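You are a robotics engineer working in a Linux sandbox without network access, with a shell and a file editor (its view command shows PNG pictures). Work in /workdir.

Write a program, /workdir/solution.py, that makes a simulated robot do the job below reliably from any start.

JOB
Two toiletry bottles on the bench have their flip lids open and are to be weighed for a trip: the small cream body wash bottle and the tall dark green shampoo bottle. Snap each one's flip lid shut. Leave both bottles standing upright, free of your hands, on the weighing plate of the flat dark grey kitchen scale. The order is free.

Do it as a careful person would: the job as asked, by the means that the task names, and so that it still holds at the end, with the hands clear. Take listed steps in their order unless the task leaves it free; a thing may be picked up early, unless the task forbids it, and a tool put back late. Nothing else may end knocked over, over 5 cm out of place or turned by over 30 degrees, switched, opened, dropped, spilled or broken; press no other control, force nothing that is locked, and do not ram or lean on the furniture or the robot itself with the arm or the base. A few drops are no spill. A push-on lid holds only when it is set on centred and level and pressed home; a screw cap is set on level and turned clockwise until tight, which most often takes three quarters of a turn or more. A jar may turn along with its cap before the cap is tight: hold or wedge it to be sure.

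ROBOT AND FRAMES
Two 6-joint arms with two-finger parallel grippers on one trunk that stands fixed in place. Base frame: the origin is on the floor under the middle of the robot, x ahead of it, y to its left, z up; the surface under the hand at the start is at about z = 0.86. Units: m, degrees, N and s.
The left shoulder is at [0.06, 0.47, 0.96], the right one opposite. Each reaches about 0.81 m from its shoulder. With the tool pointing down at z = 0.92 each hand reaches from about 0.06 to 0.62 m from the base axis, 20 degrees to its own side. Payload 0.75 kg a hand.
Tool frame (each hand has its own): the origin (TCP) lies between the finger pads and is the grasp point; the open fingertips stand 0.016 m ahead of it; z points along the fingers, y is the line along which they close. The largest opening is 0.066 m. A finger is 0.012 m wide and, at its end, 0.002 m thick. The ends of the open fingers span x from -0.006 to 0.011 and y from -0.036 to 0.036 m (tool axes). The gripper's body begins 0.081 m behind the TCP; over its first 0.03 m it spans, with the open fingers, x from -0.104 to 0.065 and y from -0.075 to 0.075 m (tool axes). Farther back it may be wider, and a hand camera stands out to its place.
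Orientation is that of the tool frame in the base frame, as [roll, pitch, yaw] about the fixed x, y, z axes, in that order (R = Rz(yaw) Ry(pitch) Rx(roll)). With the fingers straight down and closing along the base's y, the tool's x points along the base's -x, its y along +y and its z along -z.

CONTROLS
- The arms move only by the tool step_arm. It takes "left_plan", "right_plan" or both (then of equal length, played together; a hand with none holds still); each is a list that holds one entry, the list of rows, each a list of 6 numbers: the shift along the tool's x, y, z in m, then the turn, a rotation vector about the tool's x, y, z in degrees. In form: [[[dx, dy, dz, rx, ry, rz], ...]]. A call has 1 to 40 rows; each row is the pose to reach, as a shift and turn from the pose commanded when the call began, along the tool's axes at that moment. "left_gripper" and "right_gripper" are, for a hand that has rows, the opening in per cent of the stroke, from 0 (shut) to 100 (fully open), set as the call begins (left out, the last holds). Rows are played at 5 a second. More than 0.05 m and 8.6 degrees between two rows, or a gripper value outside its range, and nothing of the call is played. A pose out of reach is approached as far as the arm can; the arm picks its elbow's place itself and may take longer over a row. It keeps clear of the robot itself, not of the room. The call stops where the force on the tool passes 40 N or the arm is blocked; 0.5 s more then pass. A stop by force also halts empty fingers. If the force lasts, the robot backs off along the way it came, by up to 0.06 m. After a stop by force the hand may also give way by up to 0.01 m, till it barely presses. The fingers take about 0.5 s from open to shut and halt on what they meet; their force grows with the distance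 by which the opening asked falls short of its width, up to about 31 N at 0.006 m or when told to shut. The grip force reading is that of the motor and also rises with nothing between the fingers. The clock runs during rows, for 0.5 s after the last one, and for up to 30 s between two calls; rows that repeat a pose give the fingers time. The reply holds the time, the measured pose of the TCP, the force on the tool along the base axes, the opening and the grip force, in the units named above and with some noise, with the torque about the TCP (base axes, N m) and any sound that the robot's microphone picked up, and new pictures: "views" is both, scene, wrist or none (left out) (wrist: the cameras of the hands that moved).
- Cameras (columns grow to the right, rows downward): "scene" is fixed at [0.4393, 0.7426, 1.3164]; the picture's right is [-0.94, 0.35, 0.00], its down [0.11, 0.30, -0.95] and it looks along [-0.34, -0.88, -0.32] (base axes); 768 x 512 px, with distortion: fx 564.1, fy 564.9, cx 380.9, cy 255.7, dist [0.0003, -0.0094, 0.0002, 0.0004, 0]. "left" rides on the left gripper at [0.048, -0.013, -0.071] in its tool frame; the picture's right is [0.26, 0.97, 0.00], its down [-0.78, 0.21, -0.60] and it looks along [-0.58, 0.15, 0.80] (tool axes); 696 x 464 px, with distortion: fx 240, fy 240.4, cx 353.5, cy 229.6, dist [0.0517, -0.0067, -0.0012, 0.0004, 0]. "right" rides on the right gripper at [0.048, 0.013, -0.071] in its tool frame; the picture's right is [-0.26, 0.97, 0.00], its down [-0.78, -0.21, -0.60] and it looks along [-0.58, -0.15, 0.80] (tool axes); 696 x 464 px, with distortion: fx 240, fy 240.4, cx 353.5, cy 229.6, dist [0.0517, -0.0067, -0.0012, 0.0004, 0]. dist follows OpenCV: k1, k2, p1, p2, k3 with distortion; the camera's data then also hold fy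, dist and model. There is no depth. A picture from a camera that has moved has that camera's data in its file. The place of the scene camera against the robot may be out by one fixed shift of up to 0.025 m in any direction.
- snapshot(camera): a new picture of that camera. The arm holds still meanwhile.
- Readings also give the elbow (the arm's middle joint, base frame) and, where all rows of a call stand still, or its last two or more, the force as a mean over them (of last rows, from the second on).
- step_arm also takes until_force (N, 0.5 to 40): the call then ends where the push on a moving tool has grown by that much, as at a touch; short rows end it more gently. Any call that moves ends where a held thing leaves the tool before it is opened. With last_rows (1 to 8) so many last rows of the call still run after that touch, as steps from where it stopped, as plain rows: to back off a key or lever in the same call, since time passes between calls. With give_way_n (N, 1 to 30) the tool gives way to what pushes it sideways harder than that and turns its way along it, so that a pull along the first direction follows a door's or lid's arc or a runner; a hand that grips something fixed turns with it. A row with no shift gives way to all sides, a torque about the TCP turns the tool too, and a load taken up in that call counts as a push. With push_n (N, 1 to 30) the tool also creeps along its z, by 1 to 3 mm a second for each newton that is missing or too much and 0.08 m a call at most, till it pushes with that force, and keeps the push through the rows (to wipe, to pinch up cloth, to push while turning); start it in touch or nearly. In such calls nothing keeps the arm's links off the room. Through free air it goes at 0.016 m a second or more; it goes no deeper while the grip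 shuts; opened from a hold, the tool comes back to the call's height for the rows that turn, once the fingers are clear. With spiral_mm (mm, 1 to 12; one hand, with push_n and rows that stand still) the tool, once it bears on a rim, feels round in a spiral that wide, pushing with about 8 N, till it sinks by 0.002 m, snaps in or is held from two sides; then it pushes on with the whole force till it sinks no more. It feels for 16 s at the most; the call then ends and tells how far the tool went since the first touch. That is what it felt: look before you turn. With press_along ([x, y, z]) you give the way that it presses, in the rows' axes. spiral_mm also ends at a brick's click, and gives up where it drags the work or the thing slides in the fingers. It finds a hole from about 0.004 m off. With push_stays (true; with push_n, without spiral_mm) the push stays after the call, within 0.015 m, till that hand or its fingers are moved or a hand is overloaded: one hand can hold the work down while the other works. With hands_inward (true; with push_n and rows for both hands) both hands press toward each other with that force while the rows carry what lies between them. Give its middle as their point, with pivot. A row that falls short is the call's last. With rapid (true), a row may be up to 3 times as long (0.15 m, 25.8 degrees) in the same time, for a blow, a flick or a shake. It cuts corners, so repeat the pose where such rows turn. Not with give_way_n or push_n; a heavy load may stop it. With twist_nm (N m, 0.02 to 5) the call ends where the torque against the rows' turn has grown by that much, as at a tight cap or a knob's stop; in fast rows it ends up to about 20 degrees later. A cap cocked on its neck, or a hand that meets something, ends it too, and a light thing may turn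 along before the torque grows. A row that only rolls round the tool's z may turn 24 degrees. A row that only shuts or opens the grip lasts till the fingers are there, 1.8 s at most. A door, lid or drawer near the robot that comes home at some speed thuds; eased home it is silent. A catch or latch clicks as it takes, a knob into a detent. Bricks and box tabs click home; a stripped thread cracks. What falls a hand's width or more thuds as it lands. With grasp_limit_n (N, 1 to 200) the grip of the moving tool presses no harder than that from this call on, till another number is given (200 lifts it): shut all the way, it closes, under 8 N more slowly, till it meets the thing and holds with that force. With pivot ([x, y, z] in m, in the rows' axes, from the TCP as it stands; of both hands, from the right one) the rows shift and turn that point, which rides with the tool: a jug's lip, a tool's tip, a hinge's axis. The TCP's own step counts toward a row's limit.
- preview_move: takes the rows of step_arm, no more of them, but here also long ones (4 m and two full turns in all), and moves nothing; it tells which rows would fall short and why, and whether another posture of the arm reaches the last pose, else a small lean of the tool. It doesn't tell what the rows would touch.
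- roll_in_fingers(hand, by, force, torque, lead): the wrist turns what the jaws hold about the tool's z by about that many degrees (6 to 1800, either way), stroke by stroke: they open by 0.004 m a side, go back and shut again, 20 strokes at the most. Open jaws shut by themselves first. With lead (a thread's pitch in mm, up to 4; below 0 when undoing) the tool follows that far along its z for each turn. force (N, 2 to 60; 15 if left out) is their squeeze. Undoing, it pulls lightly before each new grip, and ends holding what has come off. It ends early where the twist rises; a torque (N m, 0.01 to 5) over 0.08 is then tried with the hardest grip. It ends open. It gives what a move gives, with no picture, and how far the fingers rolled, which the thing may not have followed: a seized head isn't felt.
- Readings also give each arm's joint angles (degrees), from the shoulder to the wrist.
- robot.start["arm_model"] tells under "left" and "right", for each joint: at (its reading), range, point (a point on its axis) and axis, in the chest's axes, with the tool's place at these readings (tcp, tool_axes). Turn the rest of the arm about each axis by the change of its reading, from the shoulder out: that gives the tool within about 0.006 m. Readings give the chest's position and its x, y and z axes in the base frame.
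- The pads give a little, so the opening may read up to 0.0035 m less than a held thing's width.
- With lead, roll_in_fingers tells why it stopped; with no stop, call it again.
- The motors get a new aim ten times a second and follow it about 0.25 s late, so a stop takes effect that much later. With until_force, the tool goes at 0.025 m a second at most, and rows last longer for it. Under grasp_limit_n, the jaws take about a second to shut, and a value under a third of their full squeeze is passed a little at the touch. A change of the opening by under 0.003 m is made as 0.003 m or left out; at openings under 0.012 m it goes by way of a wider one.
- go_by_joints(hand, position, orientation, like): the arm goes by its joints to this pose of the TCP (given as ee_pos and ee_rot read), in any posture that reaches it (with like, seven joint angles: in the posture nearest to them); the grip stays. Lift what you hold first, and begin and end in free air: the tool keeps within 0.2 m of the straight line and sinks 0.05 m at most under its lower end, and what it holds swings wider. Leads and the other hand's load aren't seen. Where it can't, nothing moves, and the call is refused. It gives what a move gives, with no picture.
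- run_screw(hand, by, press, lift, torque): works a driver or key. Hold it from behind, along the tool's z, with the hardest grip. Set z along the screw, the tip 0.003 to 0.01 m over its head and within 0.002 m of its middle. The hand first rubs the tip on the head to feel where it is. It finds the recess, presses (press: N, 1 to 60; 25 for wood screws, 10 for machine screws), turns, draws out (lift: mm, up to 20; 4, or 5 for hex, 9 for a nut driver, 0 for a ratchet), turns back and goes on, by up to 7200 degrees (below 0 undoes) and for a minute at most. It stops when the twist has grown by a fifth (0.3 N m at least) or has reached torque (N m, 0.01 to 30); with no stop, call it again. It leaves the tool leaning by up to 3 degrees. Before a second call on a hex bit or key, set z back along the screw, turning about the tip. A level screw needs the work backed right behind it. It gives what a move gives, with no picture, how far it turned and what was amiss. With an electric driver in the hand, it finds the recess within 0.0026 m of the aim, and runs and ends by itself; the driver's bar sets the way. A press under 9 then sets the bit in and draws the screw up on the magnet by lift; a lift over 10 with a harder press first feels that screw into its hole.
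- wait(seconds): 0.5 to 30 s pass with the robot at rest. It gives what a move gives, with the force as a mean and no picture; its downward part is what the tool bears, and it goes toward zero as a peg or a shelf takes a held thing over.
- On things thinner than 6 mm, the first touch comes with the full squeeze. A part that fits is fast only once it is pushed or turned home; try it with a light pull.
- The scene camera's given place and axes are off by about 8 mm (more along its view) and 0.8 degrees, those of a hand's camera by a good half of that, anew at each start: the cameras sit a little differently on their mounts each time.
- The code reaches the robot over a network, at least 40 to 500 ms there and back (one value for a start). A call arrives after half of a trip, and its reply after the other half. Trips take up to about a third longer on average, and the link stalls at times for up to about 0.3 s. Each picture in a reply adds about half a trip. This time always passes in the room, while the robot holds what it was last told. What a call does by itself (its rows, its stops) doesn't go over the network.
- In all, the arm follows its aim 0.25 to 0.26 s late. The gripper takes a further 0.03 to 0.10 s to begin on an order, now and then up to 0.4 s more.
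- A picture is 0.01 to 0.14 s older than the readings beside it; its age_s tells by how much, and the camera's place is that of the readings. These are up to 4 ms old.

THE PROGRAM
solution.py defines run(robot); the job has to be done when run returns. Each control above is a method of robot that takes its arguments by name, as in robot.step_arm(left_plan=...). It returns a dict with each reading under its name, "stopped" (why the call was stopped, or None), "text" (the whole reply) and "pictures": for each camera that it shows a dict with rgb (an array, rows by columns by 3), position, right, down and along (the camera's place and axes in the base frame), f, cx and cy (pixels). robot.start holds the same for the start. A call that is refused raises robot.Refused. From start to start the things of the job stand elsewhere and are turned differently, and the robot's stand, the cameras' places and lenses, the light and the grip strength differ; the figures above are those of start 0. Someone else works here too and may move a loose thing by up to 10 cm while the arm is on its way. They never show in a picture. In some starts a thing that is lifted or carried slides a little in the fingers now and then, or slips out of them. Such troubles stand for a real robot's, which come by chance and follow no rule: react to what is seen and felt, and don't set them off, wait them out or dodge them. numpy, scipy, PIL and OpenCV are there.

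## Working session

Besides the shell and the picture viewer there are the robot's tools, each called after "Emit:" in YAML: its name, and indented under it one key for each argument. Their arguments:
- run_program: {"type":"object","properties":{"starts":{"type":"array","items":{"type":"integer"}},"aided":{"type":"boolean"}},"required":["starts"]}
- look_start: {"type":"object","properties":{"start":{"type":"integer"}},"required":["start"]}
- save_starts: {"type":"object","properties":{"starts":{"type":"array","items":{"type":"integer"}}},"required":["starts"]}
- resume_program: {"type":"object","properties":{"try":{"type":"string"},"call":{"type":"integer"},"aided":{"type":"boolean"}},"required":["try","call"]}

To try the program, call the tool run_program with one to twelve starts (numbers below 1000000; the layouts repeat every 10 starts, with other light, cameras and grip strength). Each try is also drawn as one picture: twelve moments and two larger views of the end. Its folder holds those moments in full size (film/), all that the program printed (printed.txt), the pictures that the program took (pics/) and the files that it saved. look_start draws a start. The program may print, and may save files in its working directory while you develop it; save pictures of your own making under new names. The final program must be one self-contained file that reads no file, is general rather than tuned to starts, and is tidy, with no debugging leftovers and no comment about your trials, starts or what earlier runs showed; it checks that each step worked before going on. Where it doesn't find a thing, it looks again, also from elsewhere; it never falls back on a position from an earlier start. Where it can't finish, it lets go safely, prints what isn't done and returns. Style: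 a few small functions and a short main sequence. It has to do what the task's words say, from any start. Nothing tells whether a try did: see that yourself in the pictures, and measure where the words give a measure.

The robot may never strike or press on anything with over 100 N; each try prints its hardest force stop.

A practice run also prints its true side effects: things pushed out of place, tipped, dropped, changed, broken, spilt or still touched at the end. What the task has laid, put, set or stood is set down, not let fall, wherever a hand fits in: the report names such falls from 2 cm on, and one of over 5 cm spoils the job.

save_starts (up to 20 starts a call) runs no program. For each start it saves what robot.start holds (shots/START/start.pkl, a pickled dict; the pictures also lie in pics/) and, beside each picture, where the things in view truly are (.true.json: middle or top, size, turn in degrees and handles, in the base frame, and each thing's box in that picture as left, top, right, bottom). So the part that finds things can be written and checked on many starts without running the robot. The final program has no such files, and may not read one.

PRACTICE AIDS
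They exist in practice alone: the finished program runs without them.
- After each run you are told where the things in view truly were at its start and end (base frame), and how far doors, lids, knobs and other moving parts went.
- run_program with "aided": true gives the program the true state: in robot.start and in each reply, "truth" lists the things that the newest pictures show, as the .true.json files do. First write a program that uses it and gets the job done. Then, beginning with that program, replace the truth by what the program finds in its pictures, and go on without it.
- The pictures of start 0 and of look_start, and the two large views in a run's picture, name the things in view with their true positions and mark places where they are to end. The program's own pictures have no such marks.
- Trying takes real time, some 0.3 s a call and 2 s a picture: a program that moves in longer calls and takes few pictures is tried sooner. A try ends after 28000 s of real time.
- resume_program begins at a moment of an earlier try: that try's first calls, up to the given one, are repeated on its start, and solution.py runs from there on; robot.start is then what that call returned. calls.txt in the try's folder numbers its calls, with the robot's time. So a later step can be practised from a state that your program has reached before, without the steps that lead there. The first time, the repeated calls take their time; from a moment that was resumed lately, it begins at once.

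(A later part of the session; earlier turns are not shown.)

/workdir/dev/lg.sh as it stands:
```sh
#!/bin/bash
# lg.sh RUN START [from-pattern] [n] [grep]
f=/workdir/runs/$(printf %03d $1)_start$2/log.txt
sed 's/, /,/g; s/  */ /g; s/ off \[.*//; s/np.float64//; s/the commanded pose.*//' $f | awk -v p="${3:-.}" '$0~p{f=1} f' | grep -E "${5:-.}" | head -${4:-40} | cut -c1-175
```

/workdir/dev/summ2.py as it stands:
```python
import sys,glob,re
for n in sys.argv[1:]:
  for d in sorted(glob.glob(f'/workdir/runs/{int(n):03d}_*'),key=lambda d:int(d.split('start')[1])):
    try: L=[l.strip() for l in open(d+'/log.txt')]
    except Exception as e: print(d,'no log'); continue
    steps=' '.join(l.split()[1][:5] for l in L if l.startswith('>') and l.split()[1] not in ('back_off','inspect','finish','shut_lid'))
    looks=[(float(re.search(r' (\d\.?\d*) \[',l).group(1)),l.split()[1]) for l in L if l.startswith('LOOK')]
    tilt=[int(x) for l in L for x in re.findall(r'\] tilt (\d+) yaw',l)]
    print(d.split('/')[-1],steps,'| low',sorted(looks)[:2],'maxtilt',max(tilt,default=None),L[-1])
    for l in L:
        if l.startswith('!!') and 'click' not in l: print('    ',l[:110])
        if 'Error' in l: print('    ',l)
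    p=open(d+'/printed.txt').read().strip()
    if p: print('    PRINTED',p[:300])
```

Emit:
run_program:
  starts: [50,51,52,53,54,55,56,57,58,59,62,65]
  aided: true

```text
start 50: the program ran to its end; ended at 358 s after 189 calls; force stops 0; side effects: none; picture: runs/012_start50/film.png
truly, at the start (base frame, m): body wash bottle flip lid middle [0.314, 0.333, 1.002], turned to 110.0 degrees (shut 0.0, open 150.0); body wash bottle middle [0.32, 0.31, 0.923], turned 15.0 degrees; kitchen scale pan top [0.35, 0.072, 0.878], turned 180.0 degrees; shampoo bottle flip lid middle [0.334, -0.097, 1.072], turned to 110.0 degrees (shut 0.0, open 150.0); shampoo bottle middle [0.327, -0.074, 0.958], turned -162.0 degrees; kitchen scale tare button middle [0.295, 0.176, 0.879], slid to -0.0 (shut 0.0, open 0.002); kitchen scale middle [0.35, 0.09, 0.869], turned 180.0 degrees; clothespin jaw middle [0.475, -0.368, 0.869], turned to -0.0 degrees (shut 0.0, open 14.0); clothespin middle [0.483, -0.371, 0.869], turned -89.0 degrees; clothespin jaw middle [0.503, -0.372, 0.869], turned to -0.0 degrees (shut 0.0, open 14.0); clothespin middle [0.511, -0.375, 0.869], turned -88.0 degrees; clothespin jaw middle [0.531, -0.367, 0.869], turned to -0.0 degrees (shut 0.0, open 14.0); clothespin jaw middle [0.475, -0.277, 0.869], turned to -0.0 degrees (shut 0.0, open 14.0); clothespin middle [0.539, -0.37, 0.869], turned -87.0 degrees; clothespin middle [0.483, -0.28, 0.869], turned -86.0 degrees; peg tray middle [0.53, -0.325, 0.872], turned -90.0 degrees
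truly, at the end (base frame, m): body wash bottle flip lid middle [0.382, 0.101, 1.009], turned to -0.0 degrees (shut 0.0, open 150.0); body wash bottle middle [0.382, 0.101, 0.941], turned 21.0 degrees; kitchen scale pan top [0.35, 0.072, 0.878], turned 180.0 degrees; shampoo bottle flip lid middle [0.326, 0.045, 1.079], turned to -0.0 degrees (shut 0.0, open 150.0); shampoo bottle middle [0.325, 0.044, 0.976], turned 167.0 degrees; kitchen scale tare button middle [0.295, 0.176, 0.879], slid to -0.0 (shut 0.0, open 0.002)
truly, parts that move: body wash bottle flip lid turns from 0 (shut) to 150 (open) degrees: 110 at the start, -0 to 110 on the way, -0 at the end; shampoo bottle flip lid turns from 0 (shut) to 150 (open) degrees: 110 at the start, -0 to 110 on the way, -0 at the end; kitchen scale tare button slides from 0 (shut) to 2 (open) mm: -0 at the start, -0 to -0 on the way, -0 at the end; clothespin jaw turns from 0 (shut) to 14 (open) degrees: -0 at the start, -0 to -0 on the way, -0 at the end; clothespin jaw turns from 0 (shut) to 14 (open) degrees: -0 at the start, -0 to -0 on the way, -0 at the end; clothespin jaw turns from 0 (shut) to 14 (open) degrees: -0 at the start, -0 to -0 on the way, -0 at the end; clothespin jaw turns from 0 (shut) to 14 (open) degrees: -0 at the start, -0 to -0 on the way, -0 at the end; clothespin jaw turns from 0 (shut) to 14 (open) degrees: -0 at the start, -0 to -0 on the way, -0 at the end

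start 51: the program ran to its end; ended at 306 s after 154 calls; force stops 0; side effects: none; picture: runs/012_start51/film.png
truly, at the start (base frame, m): body wash bottle flip lid middle [0.353, 0.393, 1.002], turned to 110.0 degrees (shut 0.0, open 150.0); body wash bottle middle [0.331, 0.402, 0.923], turned -111.0 degrees; kitchen scale pan top [0.4, 0.122, 0.878], turned 180.0 degrees; shampoo bottle flip lid middle [0.341, -0.058, 1.072], turned to 110.0 degrees (shut 0.0, open 150.0); shampoo bottle middle [0.365, -0.058, 0.958], turned 89.0 degrees; kitchen scale tare button middle [0.345, 0.226, 0.879], slid to -0.0 (shut 0.0, open 0.002); kitchen scale middle [0.4, 0.14, 0.869], turned 180.0 degrees; clothespin middle [0.533, -0.321, 0.869], turned -89.0 degrees; clothespin jaw middle [0.553, -0.322, 0.869], turned to -0.0 degrees (shut 0.0, open 14.0); clothespin middle [0.561, -0.325, 0.869], turned -88.0 degrees; clothespin jaw middle [0.581, -0.317, 0.869], turned to -0.0 degrees (shut 0.0, open 14.0); clothespin middle [0.589, -0.32, 0.869], turned -87.0 degrees; clothespin jaw middle [0.609, -0.32, 0.869], turned to -0.0 degrees (shut 0.0, open 14.0); peg tray middle [0.58, -0.275, 0.872], turned -90.0 degrees
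truly, at the end (base frame, m): body wash bottle flip lid middle [0.434, 0.152, 1.009], turned to -0.0 degrees (shut 0.0, open 150.0); body wash bottle middle [0.435, 0.152, 0.941], turned -116.0 degrees; kitchen scale pan top [0.4, 0.122, 0.878], turned 180.0 degrees; shampoo bottle flip lid middle [0.374, 0.091, 1.079], turned to -0.0 degrees (shut 0.0, open 150.0); shampoo bottle middle [0.373, 0.091, 0.976], turned 116.0 degrees; kitchen scale tare button middle [0.345, 0.226, 0.879], slid to -0.0 (shut 0.0, open 0.002); kitchen scale middle [0.4, 0.14, 0.869], turned 180.0 degrees
truly, parts that move: body wash bottle flip lid turns from 0 (shut) to 150 (open) degrees: 110 at the start, 0 to 110 on the way, -0 at the end; shampoo bottle flip lid turns from 0 (shut) to 150 (open) degrees: 110 at the start, -0 to 110 on the way, -0 at the end; kitchen scale tare button slides from 0 (shut) to 2 (open) mm: -0 at the start, -0 to -0 on the way, -0 at the end; clothespin jaw turns from 0 (shut) to 14 (open) degrees: -0 at the start, -0 to -0 on the way, -0 at the end; clothespin jaw turns from 0 (shut) to 14 (open) degrees: -0 at the start, -0 to -0 on the way, -0 at the end; clothespin jaw turns from 0 (shut) to 14 (open) degrees: -0 at the start, -0 to -0 on the way, -0 at the end; clothespin jaw turns from 0 (shut) to 14 (open) degrees: -0 at the start, -0 to -0 on the way, -0 at the end; clothespin jaw turns from 0 (shut) to 14 (open) degrees: -0 at the start, -0 to -0 on the way, -0 at the end

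start 52: the program ran to its end; ended at 313 s after 154 calls; force stops 0; side effects: none; picture: runs/012_start52/film.png
truly, at the start (base frame, m): body wash bottle flip lid middle [0.403, 0.31, 1.002], turned to 110.0 degrees (shut 0.0, open 150.0); body wash bottle middle [0.379, 0.313, 0.923], turned -97.0 degrees; kitchen scale pan top [0.4, 0.072, 0.878], turned 180.0 degrees; shampoo bottle flip lid middle [0.354, -0.094, 1.072], turned to 110.0 degrees (shut 0.0, open 150.0); shampoo bottle middle [0.338, -0.076, 0.958], turned -138.0 degrees; kitchen scale tare button middle [0.345, 0.176, 0.879], slid to -0.0 (shut 0.0, open 0.002); kitchen scale middle [0.4, 0.09, 0.869], turned 180.0 degrees; clothespin middle [0.533, -0.371, 0.869], turned -89.0 degrees; clothespin jaw middle [0.553, -0.372, 0.869], turned to -0.0 degrees (shut 0.0, open 14.0); clothespin middle [0.561, -0.375, 0.869], turned -88.0 degrees; clothespin jaw middle [0.581, -0.367, 0.869], turned to -0.0 degrees (shut 0.0, open 14.0); clothespin middle [0.589, -0.37, 0.869], turned -87.0 degrees; peg tray middle [0.58, -0.325, 0.872], turned -90.0 degrees; clothespin jaw middle [0.553, -0.272, 0.869], turned to -0.0 degrees (shut 0.0, open 14.0); clothespin jaw middle [0.609, -0.37, 0.869], turned to -0.0 degrees (shut 0.0, open 14.0); clothespin middle [0.561, -0.275, 0.869], turned -87.0 degrees
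truly, at the end (base frame, m): body wash bottle flip lid middle [0.424, 0.098, 1.009], turned to -0.0 degrees (shut 0.0, open 150.0); body wash bottle middle [0.425, 0.098, 0.941], turned -118.0 degrees; kitchen scale pan top [0.4, 0.072, 0.878], turned -180.0 degrees; shampoo bottle flip lid middle [0.376, 0.053, 1.079], turned to -0.0 degrees (shut 0.0, open 150.0); shampoo bottle middle [0.376, 0.053, 0.976], turned -175.0 degrees; kitchen scale tare button middle [0.345, 0.176, 0.879], slid to -0.0 (shut 0.0, open 0.002)
truly, parts that move: body wash bottle flip lid turns from 0 (shut) to 150 (open) degrees: 110 at the start, -0 to 110 on the way, -0 at the end; shampoo bottle flip lid turns from 0 (shut) to 150 (open) degrees: 110 at the start, -0 to 110 on the way, -0 at the end; kitchen scale tare button slides from 0 (shut) to 2 (open) mm: -0 at the start, -0 to -0 on the way, -0 at the end; clothespin jaw turns from 0 (shut) to 14 (open) degrees: -0 at the start, -0 to -0 on the way, -0 at the end; clothespin jaw turns from 0 (shut) to 14 (open) degrees: -0 at the start, -0 to -0 on the way, -0 at the end; clothespin jaw turns from 0 (shut) to 14 (open) degrees: -0 at the start, -0 to -0 on the way, -0 at the end; clothespin jaw turns from 0 (shut) to 14 (open) degrees: -0 at the start, -0 to -0 on the way, -0 at the end; clothespin jaw turns from 0 (shut) to 14 (open) degrees: -0 at the start, -0 to -0 on the way, -0 at the end

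start 53: the program ran to its end; ended at 301 s after 153 calls; force stops 0; side effects: none; picture: runs/012_start53/film.png
truly, at the start (base frame, m): body wash bottle flip lid middle [0.389, 0.384, 1.002], turned to 110.0 degrees (shut 0.0, open 150.0); body wash bottle middle [0.413, 0.382, 0.923], turned 85.0 degrees; kitchen scale pan top [0.4, 0.172, 0.878], turned 180.0 degrees; shampoo bottle flip lid middle [0.386, -0.117, 1.072], turned to 110.0 degrees (shut 0.0, open 150.0); shampoo bottle middle [0.408, -0.108, 0.958], turned 112.0 degrees; kitchen scale tare button middle [0.345, 0.276, 0.879], slid to -0.0 (shut 0.0, open 0.002); kitchen scale middle [0.4, 0.19, 0.869], turned 180.0 degrees; clothespin jaw middle [0.525, -0.268, 0.869], turned to -0.0 degrees (shut 0.0, open 14.0); clothespin middle [0.533, -0.271, 0.869], turned -89.0 degrees; clothespin jaw middle [0.553, -0.272, 0.869], turned to -0.0 degrees (shut 0.0, open 14.0); clothespin middle [0.561, -0.275, 0.869], turned -88.0 degrees
truly, at the end (base frame, m): body wash bottle flip lid middle [0.436, 0.2, 1.009], turned to -0.0 degrees (shut 0.0, open 150.0); body wash bottle middle [0.435, 0.201, 0.941], turned 58.0 degrees; kitchen scale pan top [0.4, 0.172, 0.878], turned 180.0 degrees; shampoo bottle flip lid middle [0.373, 0.15, 1.079], turned to -0.0 degrees (shut 0.0, open 150.0); shampoo bottle middle [0.373, 0.15, 0.976], turned 146.0 degrees; kitchen scale tare button middle [0.345, 0.276, 0.879], slid to -0.0 (shut 0.0, open 0.002); kitchen scale middle [0.4, 0.19, 0.869], turned 180.0 degrees
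truly, parts that move: body wash bottle flip lid turns from 0 (shut) to 150 (open) degrees: 110 at the start, 0 to 110 on the way, -0 at the end; shampoo bottle flip lid turns from 0 (shut) to 150 (open) degrees: 110 at the start, -0 to 110 on the way, -0 at the end; kitchen scale tare button slides from 0 (shut) to 2 (open) mm: -0 at the start, -0 to -0 on the way, -0 at the end; clothespin jaw turns from 0 (shut) to 14 (open) degrees: -0 at the start, -0 to -0 on the way, -0 at the end; clothespin jaw turns from 0 (shut) to 14 (open) degrees: -0 at the start, -0 to -0 on the way, -0 at the end; clothespin jaw turns from 0 (shut) to 14 (open) degrees: -0 at the start, -0 to -0 on the way, -0 at the end; clothespin jaw turns from 0 (shut) to 14 (open) degrees: -0 at the start, -0 to -0 on the way, -0 at the end; clothespin jaw turns from 0 (shut) to 14 (open) degrees: -0 at the start, -0 to -0 on the way, -0 at the end

start 54: the program ran to its end; ended at 322 s after 152 calls; force stops 0; side effects: none; picture: runs/012_start54/film.png
truly, at the start (base frame, m): body wash bottle flip lid middle [0.322, 0.362, 1.002], turned to 110.0 degrees (shut 0.0, open 150.0); body wash bottle middle [0.315, 0.339, 0.923], turned -17.0 degrees; kitchen scale pan top [0.35, 0.022, 0.878], turned 180.0 degrees; shampoo bottle flip lid middle [0.355, -0.142, 1.072], turned to 110.0 degrees (shut 0.0, open 150.0); shampoo bottle middle [0.359, -0.166, 0.958], turned 10.0 degrees; kitchen scale tare button middle [0.295, 0.126, 0.879], slid to -0.0 (shut 0.0, open 0.002); clothespin jaw middle [0.475, -0.418, 0.869], turned to -0.0 degrees (shut 0.0, open 14.0); clothespin middle [0.483, -0.421, 0.869], turned -89.0 degrees; clothespin jaw middle [0.503, -0.422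, 0.869], turned to -0.0 degrees (shut 0.0, open 14.0); clothespin middle [0.511, -0.425, 0.869], turned -88.0 degrees; clothespin jaw middle [0.475, -0.327, 0.869], turned to -0.0 degrees (shut 0.0, open 14.0); clothespin middle [0.483, -0.33, 0.869], turned -86.0 degrees; clothespin jaw middle [0.531, -0.417, 0.869], turned to -0.0 degrees (shut 0.0, open 14.0); kitchen scale middle [0.35, 0.04, 0.869], turned 180.0 degrees; clothespin middle [0.539, -0.42, 0.869], turned -87.0 degrees; clothespin jaw middle [0.503, -0.322, 0.869], turned to -0.0 degrees (shut 0.0, open 14.0)
truly, at the end (base frame, m): body wash bottle flip lid middle [0.323, 0.05, 1.009], turned to -0.0 degrees (shut 0.0, open 150.0); body wash bottle middle [0.323, 0.051, 0.941], turned -5.0 degrees; kitchen scale pan top [0.35, 0.022, 0.878], turned -180.0 degrees; shampoo bottle flip lid middle [0.376, -0.01, 1.079], turned to -0.0 degrees (shut 0.0, open 150.0); shampoo bottle middle [0.376, -0.01, 0.976], turned -13.0 degrees; kitchen scale tare button middle [0.295, 0.126, 0.879], slid to -0.0 (shut 0.0, open 0.002)
truly, parts that move: body wash bottle flip lid turns from 0 (shut) to 150 (open) degrees: 110 at the start, 0 to 110 on the way, -0 at the end; shampoo bottle flip lid turns from 0 (shut) to 150 (open) degrees: 110 at the start, -0 to 110 on the way, -0 at the end; kitchen scale tare button slides from 0 (shut) to 2 (open) mm: -0 at the start, -0 to -0 on the way, -0 at the end; clothespin jaw turns from 0 (shut) to 14 (open) degrees: -0 at the start, -0 to -0 on the way, -0 at the end; clothespin jaw turns from 0 (shut) to 14 (open) degrees: -0 at the start, -0 to -0 on the way, -0 at the end; clothespin jaw turns from 0 (shut) to 14 (open) degrees: -0 at the start, -0 to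 -0 on the way, -0 at the end; clothespin jaw turns from 0 (shut) to 14 (open) degrees: -0 at the start, -0 to -0 on the way, -0 at the end; clothespin jaw turns from 0 (shut) to 14 (open) degrees: -0 at the start, -0 to -0 on the way, -0 at the end

start 55: the program ran to its end; ended at 324 s after 169 calls; force stops 0; side effects: none; picture: runs/012_start55/film.png
truly, at the start (base frame, m): body wash bottle flip lid middle [0.471, 0.261, 1.002], turned to 110.0 degrees (shut 0.0, open 150.0); body wash bottle middle [0.447, 0.256, 0.923], turned -79.0 degrees; kitchen scale pan top [0.4, 0.072, 0.878], turned 180.0 degrees; shampoo bottle flip lid middle [0.299, -0.214, 1.072], turned to 110.0 degrees (shut 0.0, open 150.0); shampoo bottle middle [0.321, -0.204, 0.958], turned 115.0 degrees; kitchen scale tare button middle [0.345, 0.176, 0.879], slid to -0.0 (shut 0.0, open 0.002); kitchen scale middle [0.4, 0.09, 0.869], turned 180.0 degrees; clothespin jaw middle [0.525, -0.368, 0.869], turned to -0.0 degrees (shut 0.0, open 14.0); clothespin middle [0.533, -0.371, 0.869], turned -89.0 degrees; clothespin jaw middle [0.553, -0.372, 0.869], turned to -0.0 degrees (shut 0.0, open 14.0); clothespin middle [0.561, -0.375, 0.869], turned -88.0 degrees; clothespin jaw middle [0.525, -0.277, 0.869], turned to -0.0 degrees (shut 0.0, open 14.0); clothespin jaw middle [0.581, -0.367, 0.869], turned to -0.0 degrees (shut 0.0, open 14.0); clothespin middle [0.533, -0.28, 0.869], turned -86.0 degrees; clothespin middle [0.589, -0.37, 0.869], turned -87.0 degrees; peg tray middle [0.58, -0.325, 0.872], turned -90.0 degrees
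truly, at the end (base frame, m): body wash bottle flip lid middle [0.427, 0.101, 1.009], turned to -0.0 degrees (shut 0.0, open 150.0); body wash bottle middle [0.428, 0.101, 0.941], turned -114.0 degrees; kitchen scale pan top [0.4, 0.072, 0.878], turned -180.0 degrees; shampoo bottle flip lid middle [0.374, 0.043, 1.079], turned to 0.0 degrees (shut 0.0, open 150.0); shampoo bottle middle [0.373, 0.043, 0.976], turned 119.0 degrees; kitchen scale tare button middle [0.345, 0.176, 0.879], slid to -0.0 (shut 0.0, open 0.002)
truly, parts that move: body wash bottle flip lid turns from 0 (shut) to 150 (open) degrees: 110 at the start, 0 to 110 on the way, -0 at the end; shampoo bottle flip lid turns from 0 (shut) to 150 (open) degrees: 110 at the start, -0 to 110 on the way, 0 at the end; kitchen scale tare button slides from 0 (shut) to 2 (open) mm: -0 at the start, -0 to -0 on the way, -0 at the end; clothespin jaw turns from 0 (shut) to 14 (open) degrees: -0 at the start, -0 to -0 on the way, -0 at the end; clothespin jaw turns from 0 (shut) to 14 (open) degrees: -0 at the start, -0 to -0 on the way, -0 at the end; clothespin jaw turns from 0 (shut) to 14 (open) degrees: -0 at the start, -0 to -0 on the way, -0 at the end; clothespin jaw turns from 0 (shut) to 14 (open) degrees: -0 at the start, -0 to -0 on the way, -0 at the end; clothespin jaw turns from 0 (shut) to 14 (open) degrees: -0 at the start, -0 to -0 on the way, -0 at the end

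start 56: the program ran to its end; ended at 352 s after 168 calls; force stops 0; side effects: none; picture: runs/012_start56/film.png
truly, at the start (base frame, m): body wash bottle flip lid middle [0.524, 0.271, 1.002], turned to 110.0 degrees (shut 0.0, open 150.0); body wash bottle middle [0.527, 0.295, 0.923], turned 173.0 degrees; kitchen scale pan top [0.55, 0.022, 0.878], turned 180.0 degrees; shampoo bottle flip lid middle [0.608, -0.28, 1.072], turned to 110.0 degrees (shut 0.0, open 150.0); shampoo bottle middle [0.595, -0.3, 0.958], turned -33.0 degrees
truly, at the end (base frame, m): body wash bottle flip lid middle [0.522, 0.051, 1.009], turned to -0.0 degrees (shut 0.0, open 150.0); body wash bottle middle [0.522, 0.051, 0.941], turned -155.0 degrees; kitchen scale pan top [0.55, 0.022, 0.878], turned 180.0 degrees; shampoo bottle flip lid middle [0.571, -0.002, 1.079], turned to -0.0 degrees (shut 0.0, open 150.0); shampoo bottle middle [0.571, -0.001, 0.976], turned -36.0 degrees
truly, parts that move: body wash bottle flip lid turns from 0 (shut) to 150 (open) degrees: 110 at the start, -0 to 110 on the way, -0 at the end; shampoo bottle flip lid turns from 0 (shut) to 150 (open) degrees: 110 at the start, -0 to 110 on the way, -0 at the end; kitchen scale tare button slides from 0 (shut) to 2 (open) mm: -0 at the start, -0 to -0 on the way, -0 at the end; middle bench drawer slides from 0 (shut) to 360 (open) mm: 0 at the start, 0 to 0 on the way, 0 at the end; clothespin jaw turns from 0 (shut) to 14 (open) degrees: -0 at the start, -0 to -0 on the way, -0 at the end; clothespin jaw turns from 0 (shut) to 14 (open) degrees: -0 at the start, -0 to -0 on the way, -0 at the end; clothespin jaw turns from 0 (shut) to 14 (open) degrees: -0 at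 the start, -0 to -0 on the way, -0 at the end; clothespin jaw turns from 0 (shut) to 14 (open) degrees: -0 at the start, -0 to -0 on the way, -0 at the end

start 57: the program ran to its end; ended at 411 s after 217 calls; force stops 0; side effects: none; picture: runs/012_start57/film.png
truly, at the start (base frame, m): body wash bottle flip lid middle [0.454, 0.334, 1.002], turned to 110.0 degrees (shut 0.0, open 150.0); body wash bottle middle [0.443, 0.312, 0.923], turned -26.0 degrees; kitchen scale pan top [0.45, 0.072, 0.878], turned 180.0 degrees; shampoo bottle flip lid middle [0.474, -0.036, 1.072], turned to 110.0 degrees (shut 0.0, open 150.0); shampoo bottle middle [0.473, -0.06, 0.958], turned -2.0 degrees; kitchen scale tare button middle [0.395, 0.176, 0.879], slid to -0.0 (shut 0.0, open 0.002); kitchen scale middle [0.45, 0.09, 0.869], turned 180.0 degrees; clothespin middle [0.583, -0.371, 0.869], turned -89.0 degrees; clothespin jaw middle [0.603, -0.372, 0.869], turned to -0.0 degrees (shut 0.0, open 14.0); clothespin middle [0.611, -0.375, 0.869], turned -88.0 degrees; clothespin middle [0.583, -0.28, 0.869], turned -86.0 degrees
truly, at the end (base frame, m): body wash bottle flip lid middle [0.484, 0.101, 1.009], turned to -0.0 degrees (shut 0.0, open 150.0); body wash bottle middle [0.484, 0.102, 0.941], turned 9.0 degrees; kitchen scale pan top [0.45, 0.072, 0.878], turned 180.0 degrees; shampoo bottle flip lid middle [0.421, 0.043, 1.079], turned to -0.0 degrees (shut 0.0, open 150.0); shampoo bottle middle [0.421, 0.044, 0.976], turned -22.0 degrees; kitchen scale tare button middle [0.395, 0.176, 0.879], slid to -0.0 (shut 0.0, open 0.002)
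truly, parts that move: body wash bottle flip lid turns from 0 (shut) to 150 (open) degrees: 110 at the start, 0 to 110 on the way, -0 at the end; shampoo bottle flip lid turns from 0 (shut) to 150 (open) degrees: 110 at the start, -0 to 110 on the way, -0 at the end; kitchen scale tare button slides from 0 (shut) to 2 (open) mm: -0 at the start, -0 to -0 on the way, -0 at the end; clothespin jaw turns from 0 (shut) to 14 (open) degrees: -0 at the start, -0 to -0 on the way, -0 at the end; middle bench drawer slides from 0 (shut) to 360 (open) mm: 0 at the start, 0 to 0 on the way, 0 at the end; clothespin jaw turns from 0 (shut) to 14 (open) degrees: -0 at the start, -0 to -0 on the way, -0 at the end; clothespin jaw turns from 0 (shut) to 14 (open) degrees: -0 at the start, -0 to -0 on the way, -0 at the end; clothespin jaw turns from 0 (shut) to 14 (open) degrees: -0 at the start, -0 to -0 on the way, -0 at the end

start 58: the program ran to its end; ended at 388 s after 169 calls; force stops 0; side effects: none; picture: runs/012_start58/film.png
truly, at the start (base frame, m): body wash bottle flip lid middle [0.459, 0.1, 1.002], turned to 110.0 degrees (shut 0.0, open 150.0); body wash bottle middle [0.469, 0.122, 0.923], turned 154.0 degrees; kitchen scale pan top [0.5, -0.128, 0.878], turned 180.0 degrees; shampoo bottle flip lid middle [0.464, -0.315, 1.072], turned to 110.0 degrees (shut 0.0, open 150.0); shampoo bottle middle [0.467, -0.291, 0.958], turned 174.0 degrees; kitchen scale tare button middle [0.445, -0.024, 0.879], slid to -0.0 (shut 0.0, open 0.002); kitchen scale middle [0.5, -0.11, 0.869], turned 180.0 degrees
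truly, at the end (base frame, m): body wash bottle flip lid middle [0.467, -0.099, 1.009], turned to -0.0 degrees (shut 0.0, open 150.0); body wash bottle middle [0.467, -0.099, 0.941], turned -162.0 degrees; kitchen scale pan top [0.5, -0.128, 0.878], turned 180.0 degrees; shampoo bottle flip lid middle [0.528, -0.147, 1.079], turned to 0.1 degrees (shut 0.0, open 150.0); shampoo bottle middle [0.528, -0.148, 0.976], turned 157.0 degrees
truly, parts that move: body wash bottle flip lid turns from 0 (shut) to 150 (open) degrees: 110 at the start, 0 to 110 on the way, -0 at the end; shampoo bottle flip lid turns from 0 (shut) to 150 (open) degrees: 110 at the start, 0 to 110 on the way, 0.1 at the end; kitchen scale tare button slides from 0 (shut) to 2 (open) mm: -0 at the start, -0 to -0 on the way, -0 at the end; middle bench drawer slides from 0 (shut) to 360 (open) mm: 0 at the start, 0 to 0 on the way, 0 at the end; clothespin jaw turns from 0 (shut) to 14 (open) degrees: -0 at the start, -0 to -0 on the way, -0 at the end; clothespin jaw turns from 0 (shut) to 14 (open) degrees: -0 at the start, -0 to -0 on the way, -0 at the end; clothespin jaw turns from 0 (shut) to 14 (open) degrees: -0 at the start, -0 to -0 on the way, -0 at the end; clothespin jaw turns from 0 (shut) to 14 (open) degrees: -0 at the start, -0 to -0 on the way, -0 at the end

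start 59: the program ran to its end; ended at 415 s after 210 calls; force stops 0; side effects: none; picture: runs/012_start59/film.png
truly, at the start (base frame, m): body wash bottle flip lid middle [0.501, 0.257, 1.002], turned to 110.0 degrees (shut 0.0, open 150.0); body wash bottle middle [0.522, 0.269, 0.923], turned 121.0 degrees; kitchen scale pan top [0.5, 0.072, 0.878], turned 180.0 degrees; shampoo bottle flip lid middle [0.512, -0.226, 1.072], turned to 110.0 degrees (shut 0.0, open 150.0); shampoo bottle middle [0.512, -0.202, 0.958], turned -180.0 degrees
truly, at the end (base frame, m): body wash bottle flip lid middle [0.531, 0.102, 1.009], turned to -0.0 degrees (shut 0.0, open 150.0); body wash bottle middle [0.531, 0.102, 0.941], turned 88.0 degrees; kitchen scale pan top [0.5, 0.072, 0.878], turned 180.0 degrees; shampoo bottle flip lid middle [0.474, 0.052, 1.079], turned to -0.0 degrees (shut 0.0, open 150.0); shampoo bottle middle [0.474, 0.051, 0.976], turned -178.0 degrees; kitchen scale tare button middle [0.445, 0.176, 0.879], slid to -0.0 (shut 0.0, open 0.002)
truly, parts that move: body wash bottle flip lid turns from 0 (shut) to 150 (open) degrees: 110 at the start, -0 to 110 on the way, -0 at the end; shampoo bottle flip lid turns from 0 (shut) to 150 (open) degrees: 110 at the start, -0 to 110 on the way, -0 at the end; kitchen scale tare button slides from 0 (shut) to 2 (open) mm: -0 at the start, -0 to -0 on the way, -0 at the end; middle bench drawer slides from 0 (shut) to 360 (open) mm: 0 at the start, 0 to 0 on the way, 0 at the end; clothespin jaw turns from 0 (shut) to 14 (open) degrees: -0 at the start, -0 to -0 on the way, -0 at the end; clothespin jaw turns from 0 (shut) to 14 (open) degrees: -0 at the start, -0 to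 -0 on the way, -0 at the end; clothespin jaw turns from 0 (shut) to 14 (open) degrees: -0 at the start, -0 to -0 on the way, -0 at the end; clothespin jaw turns from 0 (shut) to 14 (open) degrees: -0 at the start, -0 to -0 on the way, -0 at the end

start 62: the program ran to its end; ended at 320 s after 160 calls; force stops 0; side effects: none; picture: runs/012_start62/film.png
truly, at the start (base frame, m): body wash bottle flip lid middle [0.403, 0.31, 1.002], turned to 110.0 degrees (shut 0.0, open 150.0); body wash bottle middle [0.379, 0.313, 0.923], turned -97.0 degrees; kitchen scale pan top [0.4, 0.072, 0.878], turned 180.0 degrees; shampoo bottle flip lid middle [0.354, -0.094, 1.072], turned to 110.0 degrees (shut 0.0, open 150.0); shampoo bottle middle [0.338, -0.076, 0.958], turned -138.0 degrees; kitchen scale tare button middle [0.345, 0.176, 0.879], slid to -0.0 (shut 0.0, open 0.002); kitchen scale middle [0.4, 0.09, 0.869], turned 180.0 degrees; clothespin jaw middle [0.525, -0.368, 0.869], turned to -0.0 degrees (shut 0.0, open 14.0); clothespin middle [0.533, -0.371, 0.869], turned -89.0 degrees; clothespin jaw middle [0.553, -0.372, 0.869], turned to -0.0 degrees (shut 0.0, open 14.0); clothespin middle [0.561, -0.375, 0.869], turned -88.0 degrees; clothespin jaw middle [0.525, -0.277, 0.869], turned to -0.0 degrees (shut 0.0, open 14.0); clothespin jaw middle [0.581, -0.367, 0.869], turned to -0.0 degrees (shut 0.0, open 14.0); clothespin middle [0.533, -0.28, 0.869], turned -86.0 degrees; clothespin middle [0.589, -0.37, 0.869], turned -87.0 degrees; peg tray middle [0.58, -0.325, 0.872], turned -90.0 degrees
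truly, at the end (base frame, m): body wash bottle flip lid middle [0.422, 0.104, 1.009], turned to -0.0 degrees (shut 0.0, open 150.0); body wash bottle middle [0.422, 0.104, 0.941], turned -117.0 degrees; kitchen scale pan top [0.4, 0.072, 0.878], turned 180.0 degrees; shampoo bottle flip lid middle [0.372, 0.05, 1.079], turned to -0.0 degrees (shut 0.0, open 150.0); shampoo bottle middle [0.372, 0.049, 0.976], turned -172.0 degrees; kitchen scale tare button middle [0.345, 0.176, 0.879], slid to -0.0 (shut 0.0, open 0.002)
truly, parts that move: body wash bottle flip lid turns from 0 (shut) to 150 (open) degrees: 110 at the start, 0 to 110 on the way, -0 at the end; shampoo bottle flip lid turns from 0 (shut) to 150 (open) degrees: 110 at the start, -0 to 110 on the way, -0 at the end; kitchen scale tare button slides from 0 (shut) to 2 (open) mm: -0 at the start, -0 to -0 on the way, -0 at the end; clothespin jaw turns from 0 (shut) to 14 (open) degrees: -0 at the start, -0 to -0 on the way, -0 at the end; clothespin jaw turns from 0 (shut) to 14 (open) degrees: -0 at the start, -0 to -0 on the way, -0 at the end; clothespin jaw turns from 0 (shut) to 14 (open) degrees: -0 at the start, -0 to -0 on the way, -0 at the end; clothespin jaw turns from 0 (shut) to 14 (open) degrees: -0 at the start, -0 to -0 on the way, -0 at the end; clothespin jaw turns from 0 (shut) to 14 (open) degrees: -0 at the start, -0 to -0 on the way, -0 at the end

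start 65: the program ran to its end; ended at 427 s after 229 calls; force stops 0; side effects: none; picture: runs/012_start65/film.png
truly, at the start (base frame, m): body wash bottle flip lid middle [0.471, 0.261, 1.002], turned to 110.0 degrees (shut 0.0, open 150.0); body wash bottle middle [0.447, 0.256, 0.923], turned -79.0 degrees; kitchen scale pan top [0.4, 0.072, 0.878], turned 180.0 degrees; shampoo bottle flip lid middle [0.299, -0.214, 1.072], turned to 110.0 degrees (shut 0.0, open 150.0); shampoo bottle middle [0.321, -0.204, 0.958], turned 115.0 degrees; kitchen scale tare button middle [0.345, 0.176, 0.879], slid to -0.0 (shut 0.0, open 0.002); kitchen scale middle [0.4, 0.09, 0.869], turned 180.0 degrees; clothespin jaw middle [0.525, -0.368, 0.869], turned to -0.0 degrees (shut 0.0, open 14.0); clothespin middle [0.533, -0.371, 0.869], turned -89.0 degrees; clothespin jaw middle [0.553, -0.372, 0.869], turned to -0.0 degrees (shut 0.0, open 14.0); clothespin middle [0.561, -0.375, 0.869], turned -88.0 degrees; clothespin jaw middle [0.525, -0.277, 0.869], turned to -0.0 degrees (shut 0.0, open 14.0); clothespin jaw middle [0.581, -0.367, 0.869], turned to -0.0 degrees (shut 0.0, open 14.0); clothespin middle [0.533, -0.28, 0.869], turned -86.0 degrees; clothespin middle [0.589, -0.37, 0.869], turned -87.0 degrees; peg tray middle [0.58, -0.325, 0.872], turned -90.0 degrees
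truly, at the end (base frame, m): body wash bottle flip lid middle [0.429, 0.099, 1.009], turned to -0.0 degrees (shut 0.0, open 150.0); body wash bottle middle [0.429, 0.099, 0.941], turned -114.0 degrees; kitchen scale pan top [0.4, 0.072, 0.878], turned 180.0 degrees; shampoo bottle flip lid middle [0.374, 0.048, 1.079], turned to -0.0 degrees (shut 0.0, open 150.0); shampoo bottle middle [0.373, 0.047, 0.976], turned 132.0 degrees; kitchen scale middle [0.4, 0.09, 0.869], turned 180.0 degrees; laundry pod middle [0.548, -0.075, 0.873], turned -84.0 degrees; kitchen scale tare button middle [0.345, 0.176, 0.879], slid to -0.0 (shut 0.0, open 0.002); laundry pod middle [0.548, -0.022, 0.873], turned -92.0 degrees; laundry pod middle [0.548, -0.128, 0.873], turned -93.0 degrees; pod tub middle [0.58, -0.075, 0.875], turned -90.0 degrees; laundry pod middle [0.594, -0.076, 0.873], turned -86.0 degrees; laundry pod middle [0.594, -0.022, 0.873], turned -97.0 degrees; laundry pod middle [0.594, -0.127, 0.873], turned -95.0 degrees; clothespin jaw middle [0.525, -0.277, 0.869], turned to -0.0 degrees (shut 0.0, open 14.0); clothespin middle [0.533, -0.28, 0.869], turned -86.0 degrees
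truly, parts that move: body wash bottle flip lid turns from 0 (shut) to 150 (open) degrees: 110 at the start, -0 to 110 on the way, -0 at the end; shampoo bottle flip lid turns from 0 (shut) to 150 (open) degrees: 110 at the start, -0 to 110 on the way, -0 at the end; kitchen scale tare button slides from 0 (shut) to 2 (open) mm: -0 at the start, -0 to -0 on the way, -0 at the end; clothespin jaw turns from 0 (shut) to 14 (open) degrees: -0 at the start, -0 to -0 on the way, -0 at the end; clothespin jaw turns from 0 (shut) to 14 (open) degrees: -0 at the start, -0 to -0 on the way, -0 at the end; clothespin jaw turns from 0 (shut) to 14 (open) degrees: -0 at the start, -0 to -0 on the way, -0 at the end; clothespin jaw turns from 0 (shut) to 14 (open) degrees: -0 at the start, -0 to -0 on the way, -0 at the end; clothespin jaw turns from 0 (shut) to 14 (open) degrees: -0 at the start, -0 to -0 on the way, -0 at the end
```

```bash
cd /workdir/dev && python summ2.py 12 | cut -c1-260; mkdir -p bak1 && cp p_*.py bak1/
```

```text
012_start50 disco disco disco appro raise weigh appro trans appro raise weigh appro trans reche weigh appro trans reche | low [(0.16, '51'), (0.16, '55')] maxtilt 2 END real 517 cpu 91
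012_start51 disco disco disco appro raise weigh appro trans appro raise weigh appro trans reche reche | low [(0.17, '51'), (0.34, '57')] maxtilt 3 END real 422 cpu 64
012_start52 disco disco disco appro raise weigh appro trans appro raise weigh appro trans reche reche | low [(0.16, '51'), (0.26, '57')] maxtilt 2 END real 453 cpu 70
012_start53 disco disco disco appro raise weigh appro trans appro raise weigh appro trans reche reche | low [(0.16, '52'), (0.31, '58')] maxtilt 1 END real 446 cpu 70
     !! left 91.1 stopped in row 2 (left hand): the held thing left the tool; the commanded pose is now the measure
012_start54 disco disco disco appro raise weigh appro trans appro raise weigh appro trans reche reche | low [(0.14, '50'), (0.16, '51')] maxtilt 2 END real 446 cpu 68
     !! right 204.1 stopped in row 2 (right hand): the held thing left the tool; the commanded pose is now the meas
012_start55 disco disco disco appro raise weigh appro trans appro raise weigh appro trans reche reche | low [(0.16, '56'), (0.32, '5')] maxtilt 4 END real 483 cpu 81
012_start56 disco disco disco appro raise weigh appro trans appro raise weigh appro trans reche reche | low [(0.16, '53'), (0.17, '39')] maxtilt 3 END real 454 cpu 68
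     !! right 225.7 stopped in row 2 (right hand): the held thing left the tool; the commanded pose is now the meas
012_start57 disco disco disco appro raise weigh appro trans appro raise weigh appro trans appro press weigh appro trans reche reche | low [(0.16, '58'), (0.16, '73')] maxtilt 8 END real 528 cpu 92
     !! right 272.5 stopped in row 6 (right hand): the held thing left the tool; the commanded pose is now the meas
012_start58 disco disco disco appro raise press weigh appro trans appro raise weigh appro trans reche reche | low [(0.27, '38'), (0.32, '56')] maxtilt 5 END real 484 cpu 75
012_start59 disco disco disco appro raise weigh appro trans weigh appro trans appro raise press weigh appro trans reche reche | low [(0.16, '66'), (0.31, '72')] maxtilt 2 END real 517 cpu 90
     !! left 176.2 stopped in row 9 (left hand): the held thing left the tool; the commanded pose is now the measur
012_start62 disco disco disco appro raise weigh appro trans appro raise weigh appro trans reche reche | low [(0.16, '52'), (0.32, '59')] maxtilt 6 END real 433 cpu 68
012_start65 disco disco disco appro raise weigh appro trans appro raise weigh appro trans appro press weigh appro trans reche reche | low [(0.16, '62'), (0.16, '75')] maxtilt 9 END real 562 cpu 103
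```

```bash
cd /workdir/dev && ./lg.sh 12 50 'recheck' 14 'LOOK|HAND|WATCH|>'; echo; ./lg.sh 12 57 'weigh shampoo' 200 | awk '/transfer/{f=1} f' | head -32; echo;  ./lg.sh 12 65 'weigh shampoo' 200 | awk '/transfer/{f=1} f' | head -26
```

```text
> recheck shampoo
 > inspect scale
 LOOK 51 r scale 0.16 [0.3483,0.1004,0.8774] tilt [-0.9,2.6] yaw 91 lid 110.0 | T [0.35,0.09] yaw 90
 LOOK 52 r scale 0.46 [0.3489,0.1006,0.8754] tilt [-0.1,-0.5] yaw 91 lid 110.0 | T [0.35,0.09] yaw 90
 > inspect shampoo
 LOOK 53 r shampoo 0.36 [0.3232,0.0484,1.0737] tilt [-0.9,0.4] yaw 280 lid 3.3 | T [0.324,0.039] [0.878,1.075] tilt 0 yaw 277 lid -0.0
 LOOK 54 r shampoo 0.26 [0.3278,0.0538,1.0728] tilt [-4.3,3.3] yaw 282 lid 0.0 | T [0.324,0.039] [0.878,1.075] tilt 0 yaw 277 lid -0.0
 > finish shampoo
 > weigh shampoo
 > inspect scale
 LOOK 55 r scale 0.16 [0.3479,0.1011,0.8787] tilt [-0.3,2.5] yaw 91 lid 110.0 | T [0.35,0.09] yaw 90
 LOOK 56 r scale 0.46 [0.3486,0.1015,0.876] tilt [0.0,-0.7] yaw 91 lid 110.0 | T [0.35,0.09] yaw 90
 WATCH 57 [0.3433,0.0937,0.8841] tilt [3.3,1.1] yaw 88 lid 110.0 | T [0.35,0.09] yaw 90
 > approach shampoo

 > transfer shampoo
 mv r 258.6 [0.473,-0.063,1.096] err [-0.9,-2.5,-3.6] 0.8 w 0.0306 F [-14.0,-10.0,-13.0] T [0.473,-0.063] [0.893,1.091] tilt 1 yaw 88 lid -0.0
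 HAND 47 [0.4754,-0.0628,1.0906] tilt [0.2,0.8] yaw 92 lid 0.5 rel [1.5,2.1,-0.7] | T [0.473,-0.063] [0.893,1.091] tilt 1 yaw 88 lid -0.0
 WATCH 48 [0.4457,0.0838,0.8763] tilt [0.1,-1.0] yaw 90 lid 110.0 | T [0.45,0.09] yaw 90
 mv r 264.4 [0.423,0.043,1.095] err [-1.2,0.2,1.2] 0.3 w 0.0286 F [-13.0,-21.0,-10.0] T [0.421,0.037] [0.878,1.077] tilt 2 yaw 82 lid 0.2
 HAND 49 [0.4217,0.039,1.0769] tilt [-1.0,-0.9] yaw 83 lid 1.0 rel [-2.3,-4.4,-17.9] | T [0.421,0.037] [0.878,1.077] tilt 2 yaw 82 lid 0.2
 mv r 266.2 [0.427,0.049,1.112] err [-1.9,2.1,-6.1] 0.6 w 0.0286 F [-19.0,-24.0,-17.0] T [0.424,0.061] [0.885,1.087] tilt 8 yaw 83 lid 9.3
 HAND 50 [0.4251,0.0474,1.0841] tilt [7.9,-0.3] yaw 85 lid 10.1 rel [-2.4,-4.0,-20.3] | T [0.423,0.06] [0.885,1.087] tilt 7 yaw 83 lid 8.7
 mv r 268.4 [0.428,0.051,1.114] err [-1.9,-0.6,4.7] 0.4 w 0.0286 F [-11.0,-16.0,-11.0] T [0.424,0.06] [0.896,1.098] tilt 8 yaw 82 lid 17.5
 HAND 51 [0.4249,0.0447,1.0952] tilt [7.8,-0.7] yaw 83 lid 18.1 rel [-2.6,-6.3,-21.7] | T [0.424,0.06] [0.896,1.098] tilt 8 yaw 82 lid 17.5
 WATCH 52 [0.4454,0.0842,0.877] tilt [0.6,-0.9] yaw 90 lid 110.0 | T [0.45,0.09] yaw 90
 mv r 270.5 [0.428,0.054,1.106] err [-3.0,-2.8,8.8] 6.3 w 0.0286 F [2.0,0.0,1.0] T [0.423,0.059] [0.892,1.094] tilt 8 yaw 82 lid 19.0
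 !! right 272.5 stopped in row 6 (right hand): the held thing left the tool; 
 mv r 272.5 [0.428,0.051,1.1] err [-1.9,-4.0,15.2] 0.7 w 0.0 F [-14.0,-21.0,-13.0] T [0.422,0.066] [0.878,1.075] tilt 0 yaw 84 lid 20.3
 > back_off shampoo
 grip 0.066 0.0658 0.1 T [0.422,0.066] [0.878,1.075] tilt 0 yaw 84 lid 20.3
 mv r 277.3 [0.403,0.022,1.165] err [2.6,7.1,-15.5] 0.6 w 0.0658 F [13.0,19.0,6.0] T [0.422,0.066] [0.878,1.075] tilt 0 yaw 84 lid 20.3
 LOOK 53 r shampoo 0.51 [0.4248,0.063,1.0757] tilt [0.1,0.2] yaw 85 lid 21.3 | T [0.422,0.066] [0.878,1.075] tilt 0 yaw 84 lid 20.3
 > shut_lid shampoo
 > approach shampoo
 axes swing,pitch,roll [-45.0,30.0,10.0] lean 9.0 hinge rel 75 strain 0.8
 mv r 282.6 [0.352,0.05,1.132] err [-2.8,-0.8,-2.7] 1.0 w 0.0658 F [-4.0,-21.0,-7.0] 
 LOOK 54 r shampoo 0.44 [0.4245,0.063,1.0779] tilt [0.7,0.2] yaw 86 lid 21.3 | T [0.422,0.066] [0.878,1.075] tilt 0 yaw 84 lid 20.3
 mv r 286.2 [0.377,0.055,1.105] err [-1.7,-2.0,1.4] 0.6 w 0.0658 F [-4.0,-9.0,0.0] T [0.422,0.066] [0.878,1.075] tilt 0 yaw 84 lid 20.3
 mv r 287.2 [0.377,0.055,1.105] err [0.4,-0.1,-3.3] 0.5 w 0.0658 F [-5.0,-10.0,0.0] T [0.422,0.066] [0.878,1.075] tilt 0 yaw 84 lid 20.3
 mv r 288.2 [0.377,0.055,1.105] err [1.1,0.2,0.9] 0.2 w 0.0658 F [6.0,23.0,3.0] T [0.422,0.066] [0.878,1.075] tilt 0 yaw 84 lid 20.3
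 LOOK 55 r shampoo 0.43 [0.4266,0.0633,1.0768] tilt [0.6,1.2] yaw 85 lid 21.3 | T [0.422,0.066] [0.878,1.075] tilt 0 yaw 84 lid 20.3
 LOOK 56 r shampoo 0.42 [0.427,0.0636,1.0763] tilt [0.5,1.5] yaw 84 lid 21.1 | T [0.422,0.066] [0.878,1.075] tilt 0 yaw 84 lid 20.3
 > press_lid shampoo
 mv r 292.0 [0.415,0.071,1.151] err [-9.9,-2.3,-3.2] 0.8 w 0.0658 F [-5.0,-13.0,-4.0] 
 mv r 293.3 [0.419,0.106,1.141] err [-12.7,-36.7,1.7] 0.7 w 0.0 F [-1.0,3.0,4.0] T [0.422,0.066] [0.878,1.075] tilt 0 yaw 84 lid 20.3
 mv r 294.7 [0.419,0.104,1.112] err [-11.8,-31.1,21.5] 0.6 w 0.0 F [0.0,6.0,6.0] T [0.422,0.066] [0.878,1.075] tilt 0 yaw 84 lid 20.3

 > transfer shampoo
 mv r 272.4 [0.321,-0.212,1.094] err [-0.1,0.4,-5.3] 0.9 w 0.0258 F [1.0,3.0,-15.0] T [0.305,-0.218] [0.872,1.074] tilt 5 yaw 202 lid 5.5
 HAND 48 [0.3148,-0.2189,1.0722] tilt [-2.6,3.4] yaw 200 lid 5.1 rel [-7.1,-7.1,-16.3] | T [0.308,-0.217] [0.873,1.074] tilt 3 yaw 202 lid 3.6
 mv r 274.7 [0.33,-0.202,1.111] err [-2.5,-1.7,0.9] 0.3 w 0.0258 F [-9.0,-9.0,-11.0] T [0.308,-0.21] [0.894,1.096] tilt 8 yaw 203 lid 12.1
 HAND 49 [0.3224,-0.2105,1.0927] tilt [-3.6,8.3] yaw 198 lid 13.9 rel [-6.5,-6.7,-19.2] | T [0.308,-0.21] [0.894,1.096] tilt 8 yaw 203 lid 12.2
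 mv r 276.6 [0.328,-0.203,1.114] err [0.4,1.4,-1.7] 0.5 w 0.0258 F [12.0,9.0,4.0] T [0.309,-0.207] [0.89,1.093] tilt 8 yaw 203 lid 21.7
 HAND 50 [0.3246,-0.2076,1.0906] tilt [-3.2,7.7] yaw 198 lid 21.7 rel [-4.6,-6.0,-22.3] | T [0.31,-0.207] [0.891,1.093] tilt 8 yaw 203 lid 21.5
 WATCH 51 [0.4094,0.0876,0.8754] tilt [0.1,-0.6] yaw 90 lid 110.0 | T [0.4,0.09] yaw 90
 mv r 287.2 [0.379,0.045,1.117] err [-0.3,1.2,-0.1] 0.2 w 0.0258 F [-10.0,-18.0,-10.0] T [0.364,0.039] [0.893,1.095] tilt 8 yaw 219 lid 30.3
 HAND 52 [0.3791,0.0421,1.0924] tilt [-4.9,5.9] yaw 214 lid 29.7 rel [-0.6,-5.5,-25.2] | T [0.363,0.04] [0.893,1.095] tilt 8 yaw 219 lid 30.2
 mv r 289.2 [0.377,0.044,1.119] err [0.8,-0.7,-7.5] 0.7 w 0.0258 F [12.0,22.0,-2.0] T [0.364,0.038] [0.885,1.088] tilt 8 yaw 221 lid 37.4
 HAND 53 [0.3802,0.0398,1.0854] tilt [-3.1,4.5] yaw 215 lid 34.4 rel [1.4,-3.9,-26.8] | T [0.364,0.038] [0.885,1.088] tilt 8 yaw 221 lid 37.3
 mv r 290.8 [0.375,0.043,1.121] err [-0.7,0.1,-2.5] 1.5 w 0.0258 F [10.0,21.0,-2.0] T [0.363,0.037] [0.89,1.093] tilt 9 yaw 222 lid 41.8
 HAND 54 [0.3795,0.0407,1.0908] tilt [-4.5,4.6] yaw 217 lid 39.5 rel [3.2,-2.9,-28.1] | T [0.363,0.037] [0.89,1.093] tilt 9 yaw 222 lid 41.8
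 WATCH 55 [0.4095,0.0877,0.8754] tilt [0.3,-0.7] yaw 90 lid 110.0 | T [0.4,0.09] yaw 90
 mv r 293.2 [0.373,0.041,1.113] err [-2.1,0.2,2.5] 0.7 w 0.0256 F [12.0,15.0,1.0] T [0.363,0.035] [0.877,1.08] tilt 8 yaw 224 lid 47.6
 mv r 294.9 [0.373,0.041,1.106] err [-1.9,-0.9,9.9] 1.7 w 0.0256 F [2.0,6.0,8.0] T [0.363,0.035] [0.877,1.08] tilt 8 yaw 223 lid 49.2
 mv r 297.1 [0.373,0.04,1.1] err [-0.0,-1.6,16.0] 1.5 w 0.0256 F [2.0,4.0,13.0] T [0.364,0.034] [0.878,1.08] tilt 9 yaw 223 lid 50.7
 > back_off shampoo
 grip 0.066 0.0655 0.0 T [0.353,0.025] [0.878,1.075] tilt 0 yaw 223 lid 50.7
 mv r 301.7 [0.344,-0.006,1.115] err [0.3,1.0,-4.6] 0.5 w 0.0655 F [10.0,15.0,1.0] T [0.353,0.024] [0.878,1.075] tilt 0 yaw 223 lid 50.7
 LOOK 56 r shampoo 0.36 [0.3586,0.0198,1.0812] tilt [1.8,-0.6] yaw 219 lid 50.7 | T [0.353,0.024] [0.878,1.075] tilt 0 yaw 223 lid 50.7
 > shut_lid shampoo
 > approach shampoo
 axes swing,pitch,roll [60.0,35.0,10.0] lean 8.0 hinge rel 100 strain 0.0
 mv r 304.2 [0.334,-0.022,1.13] err [-1.9,-0.6,0.4] 0.5 w 0.0655 F [10.0,14.0,-0.0] 
```

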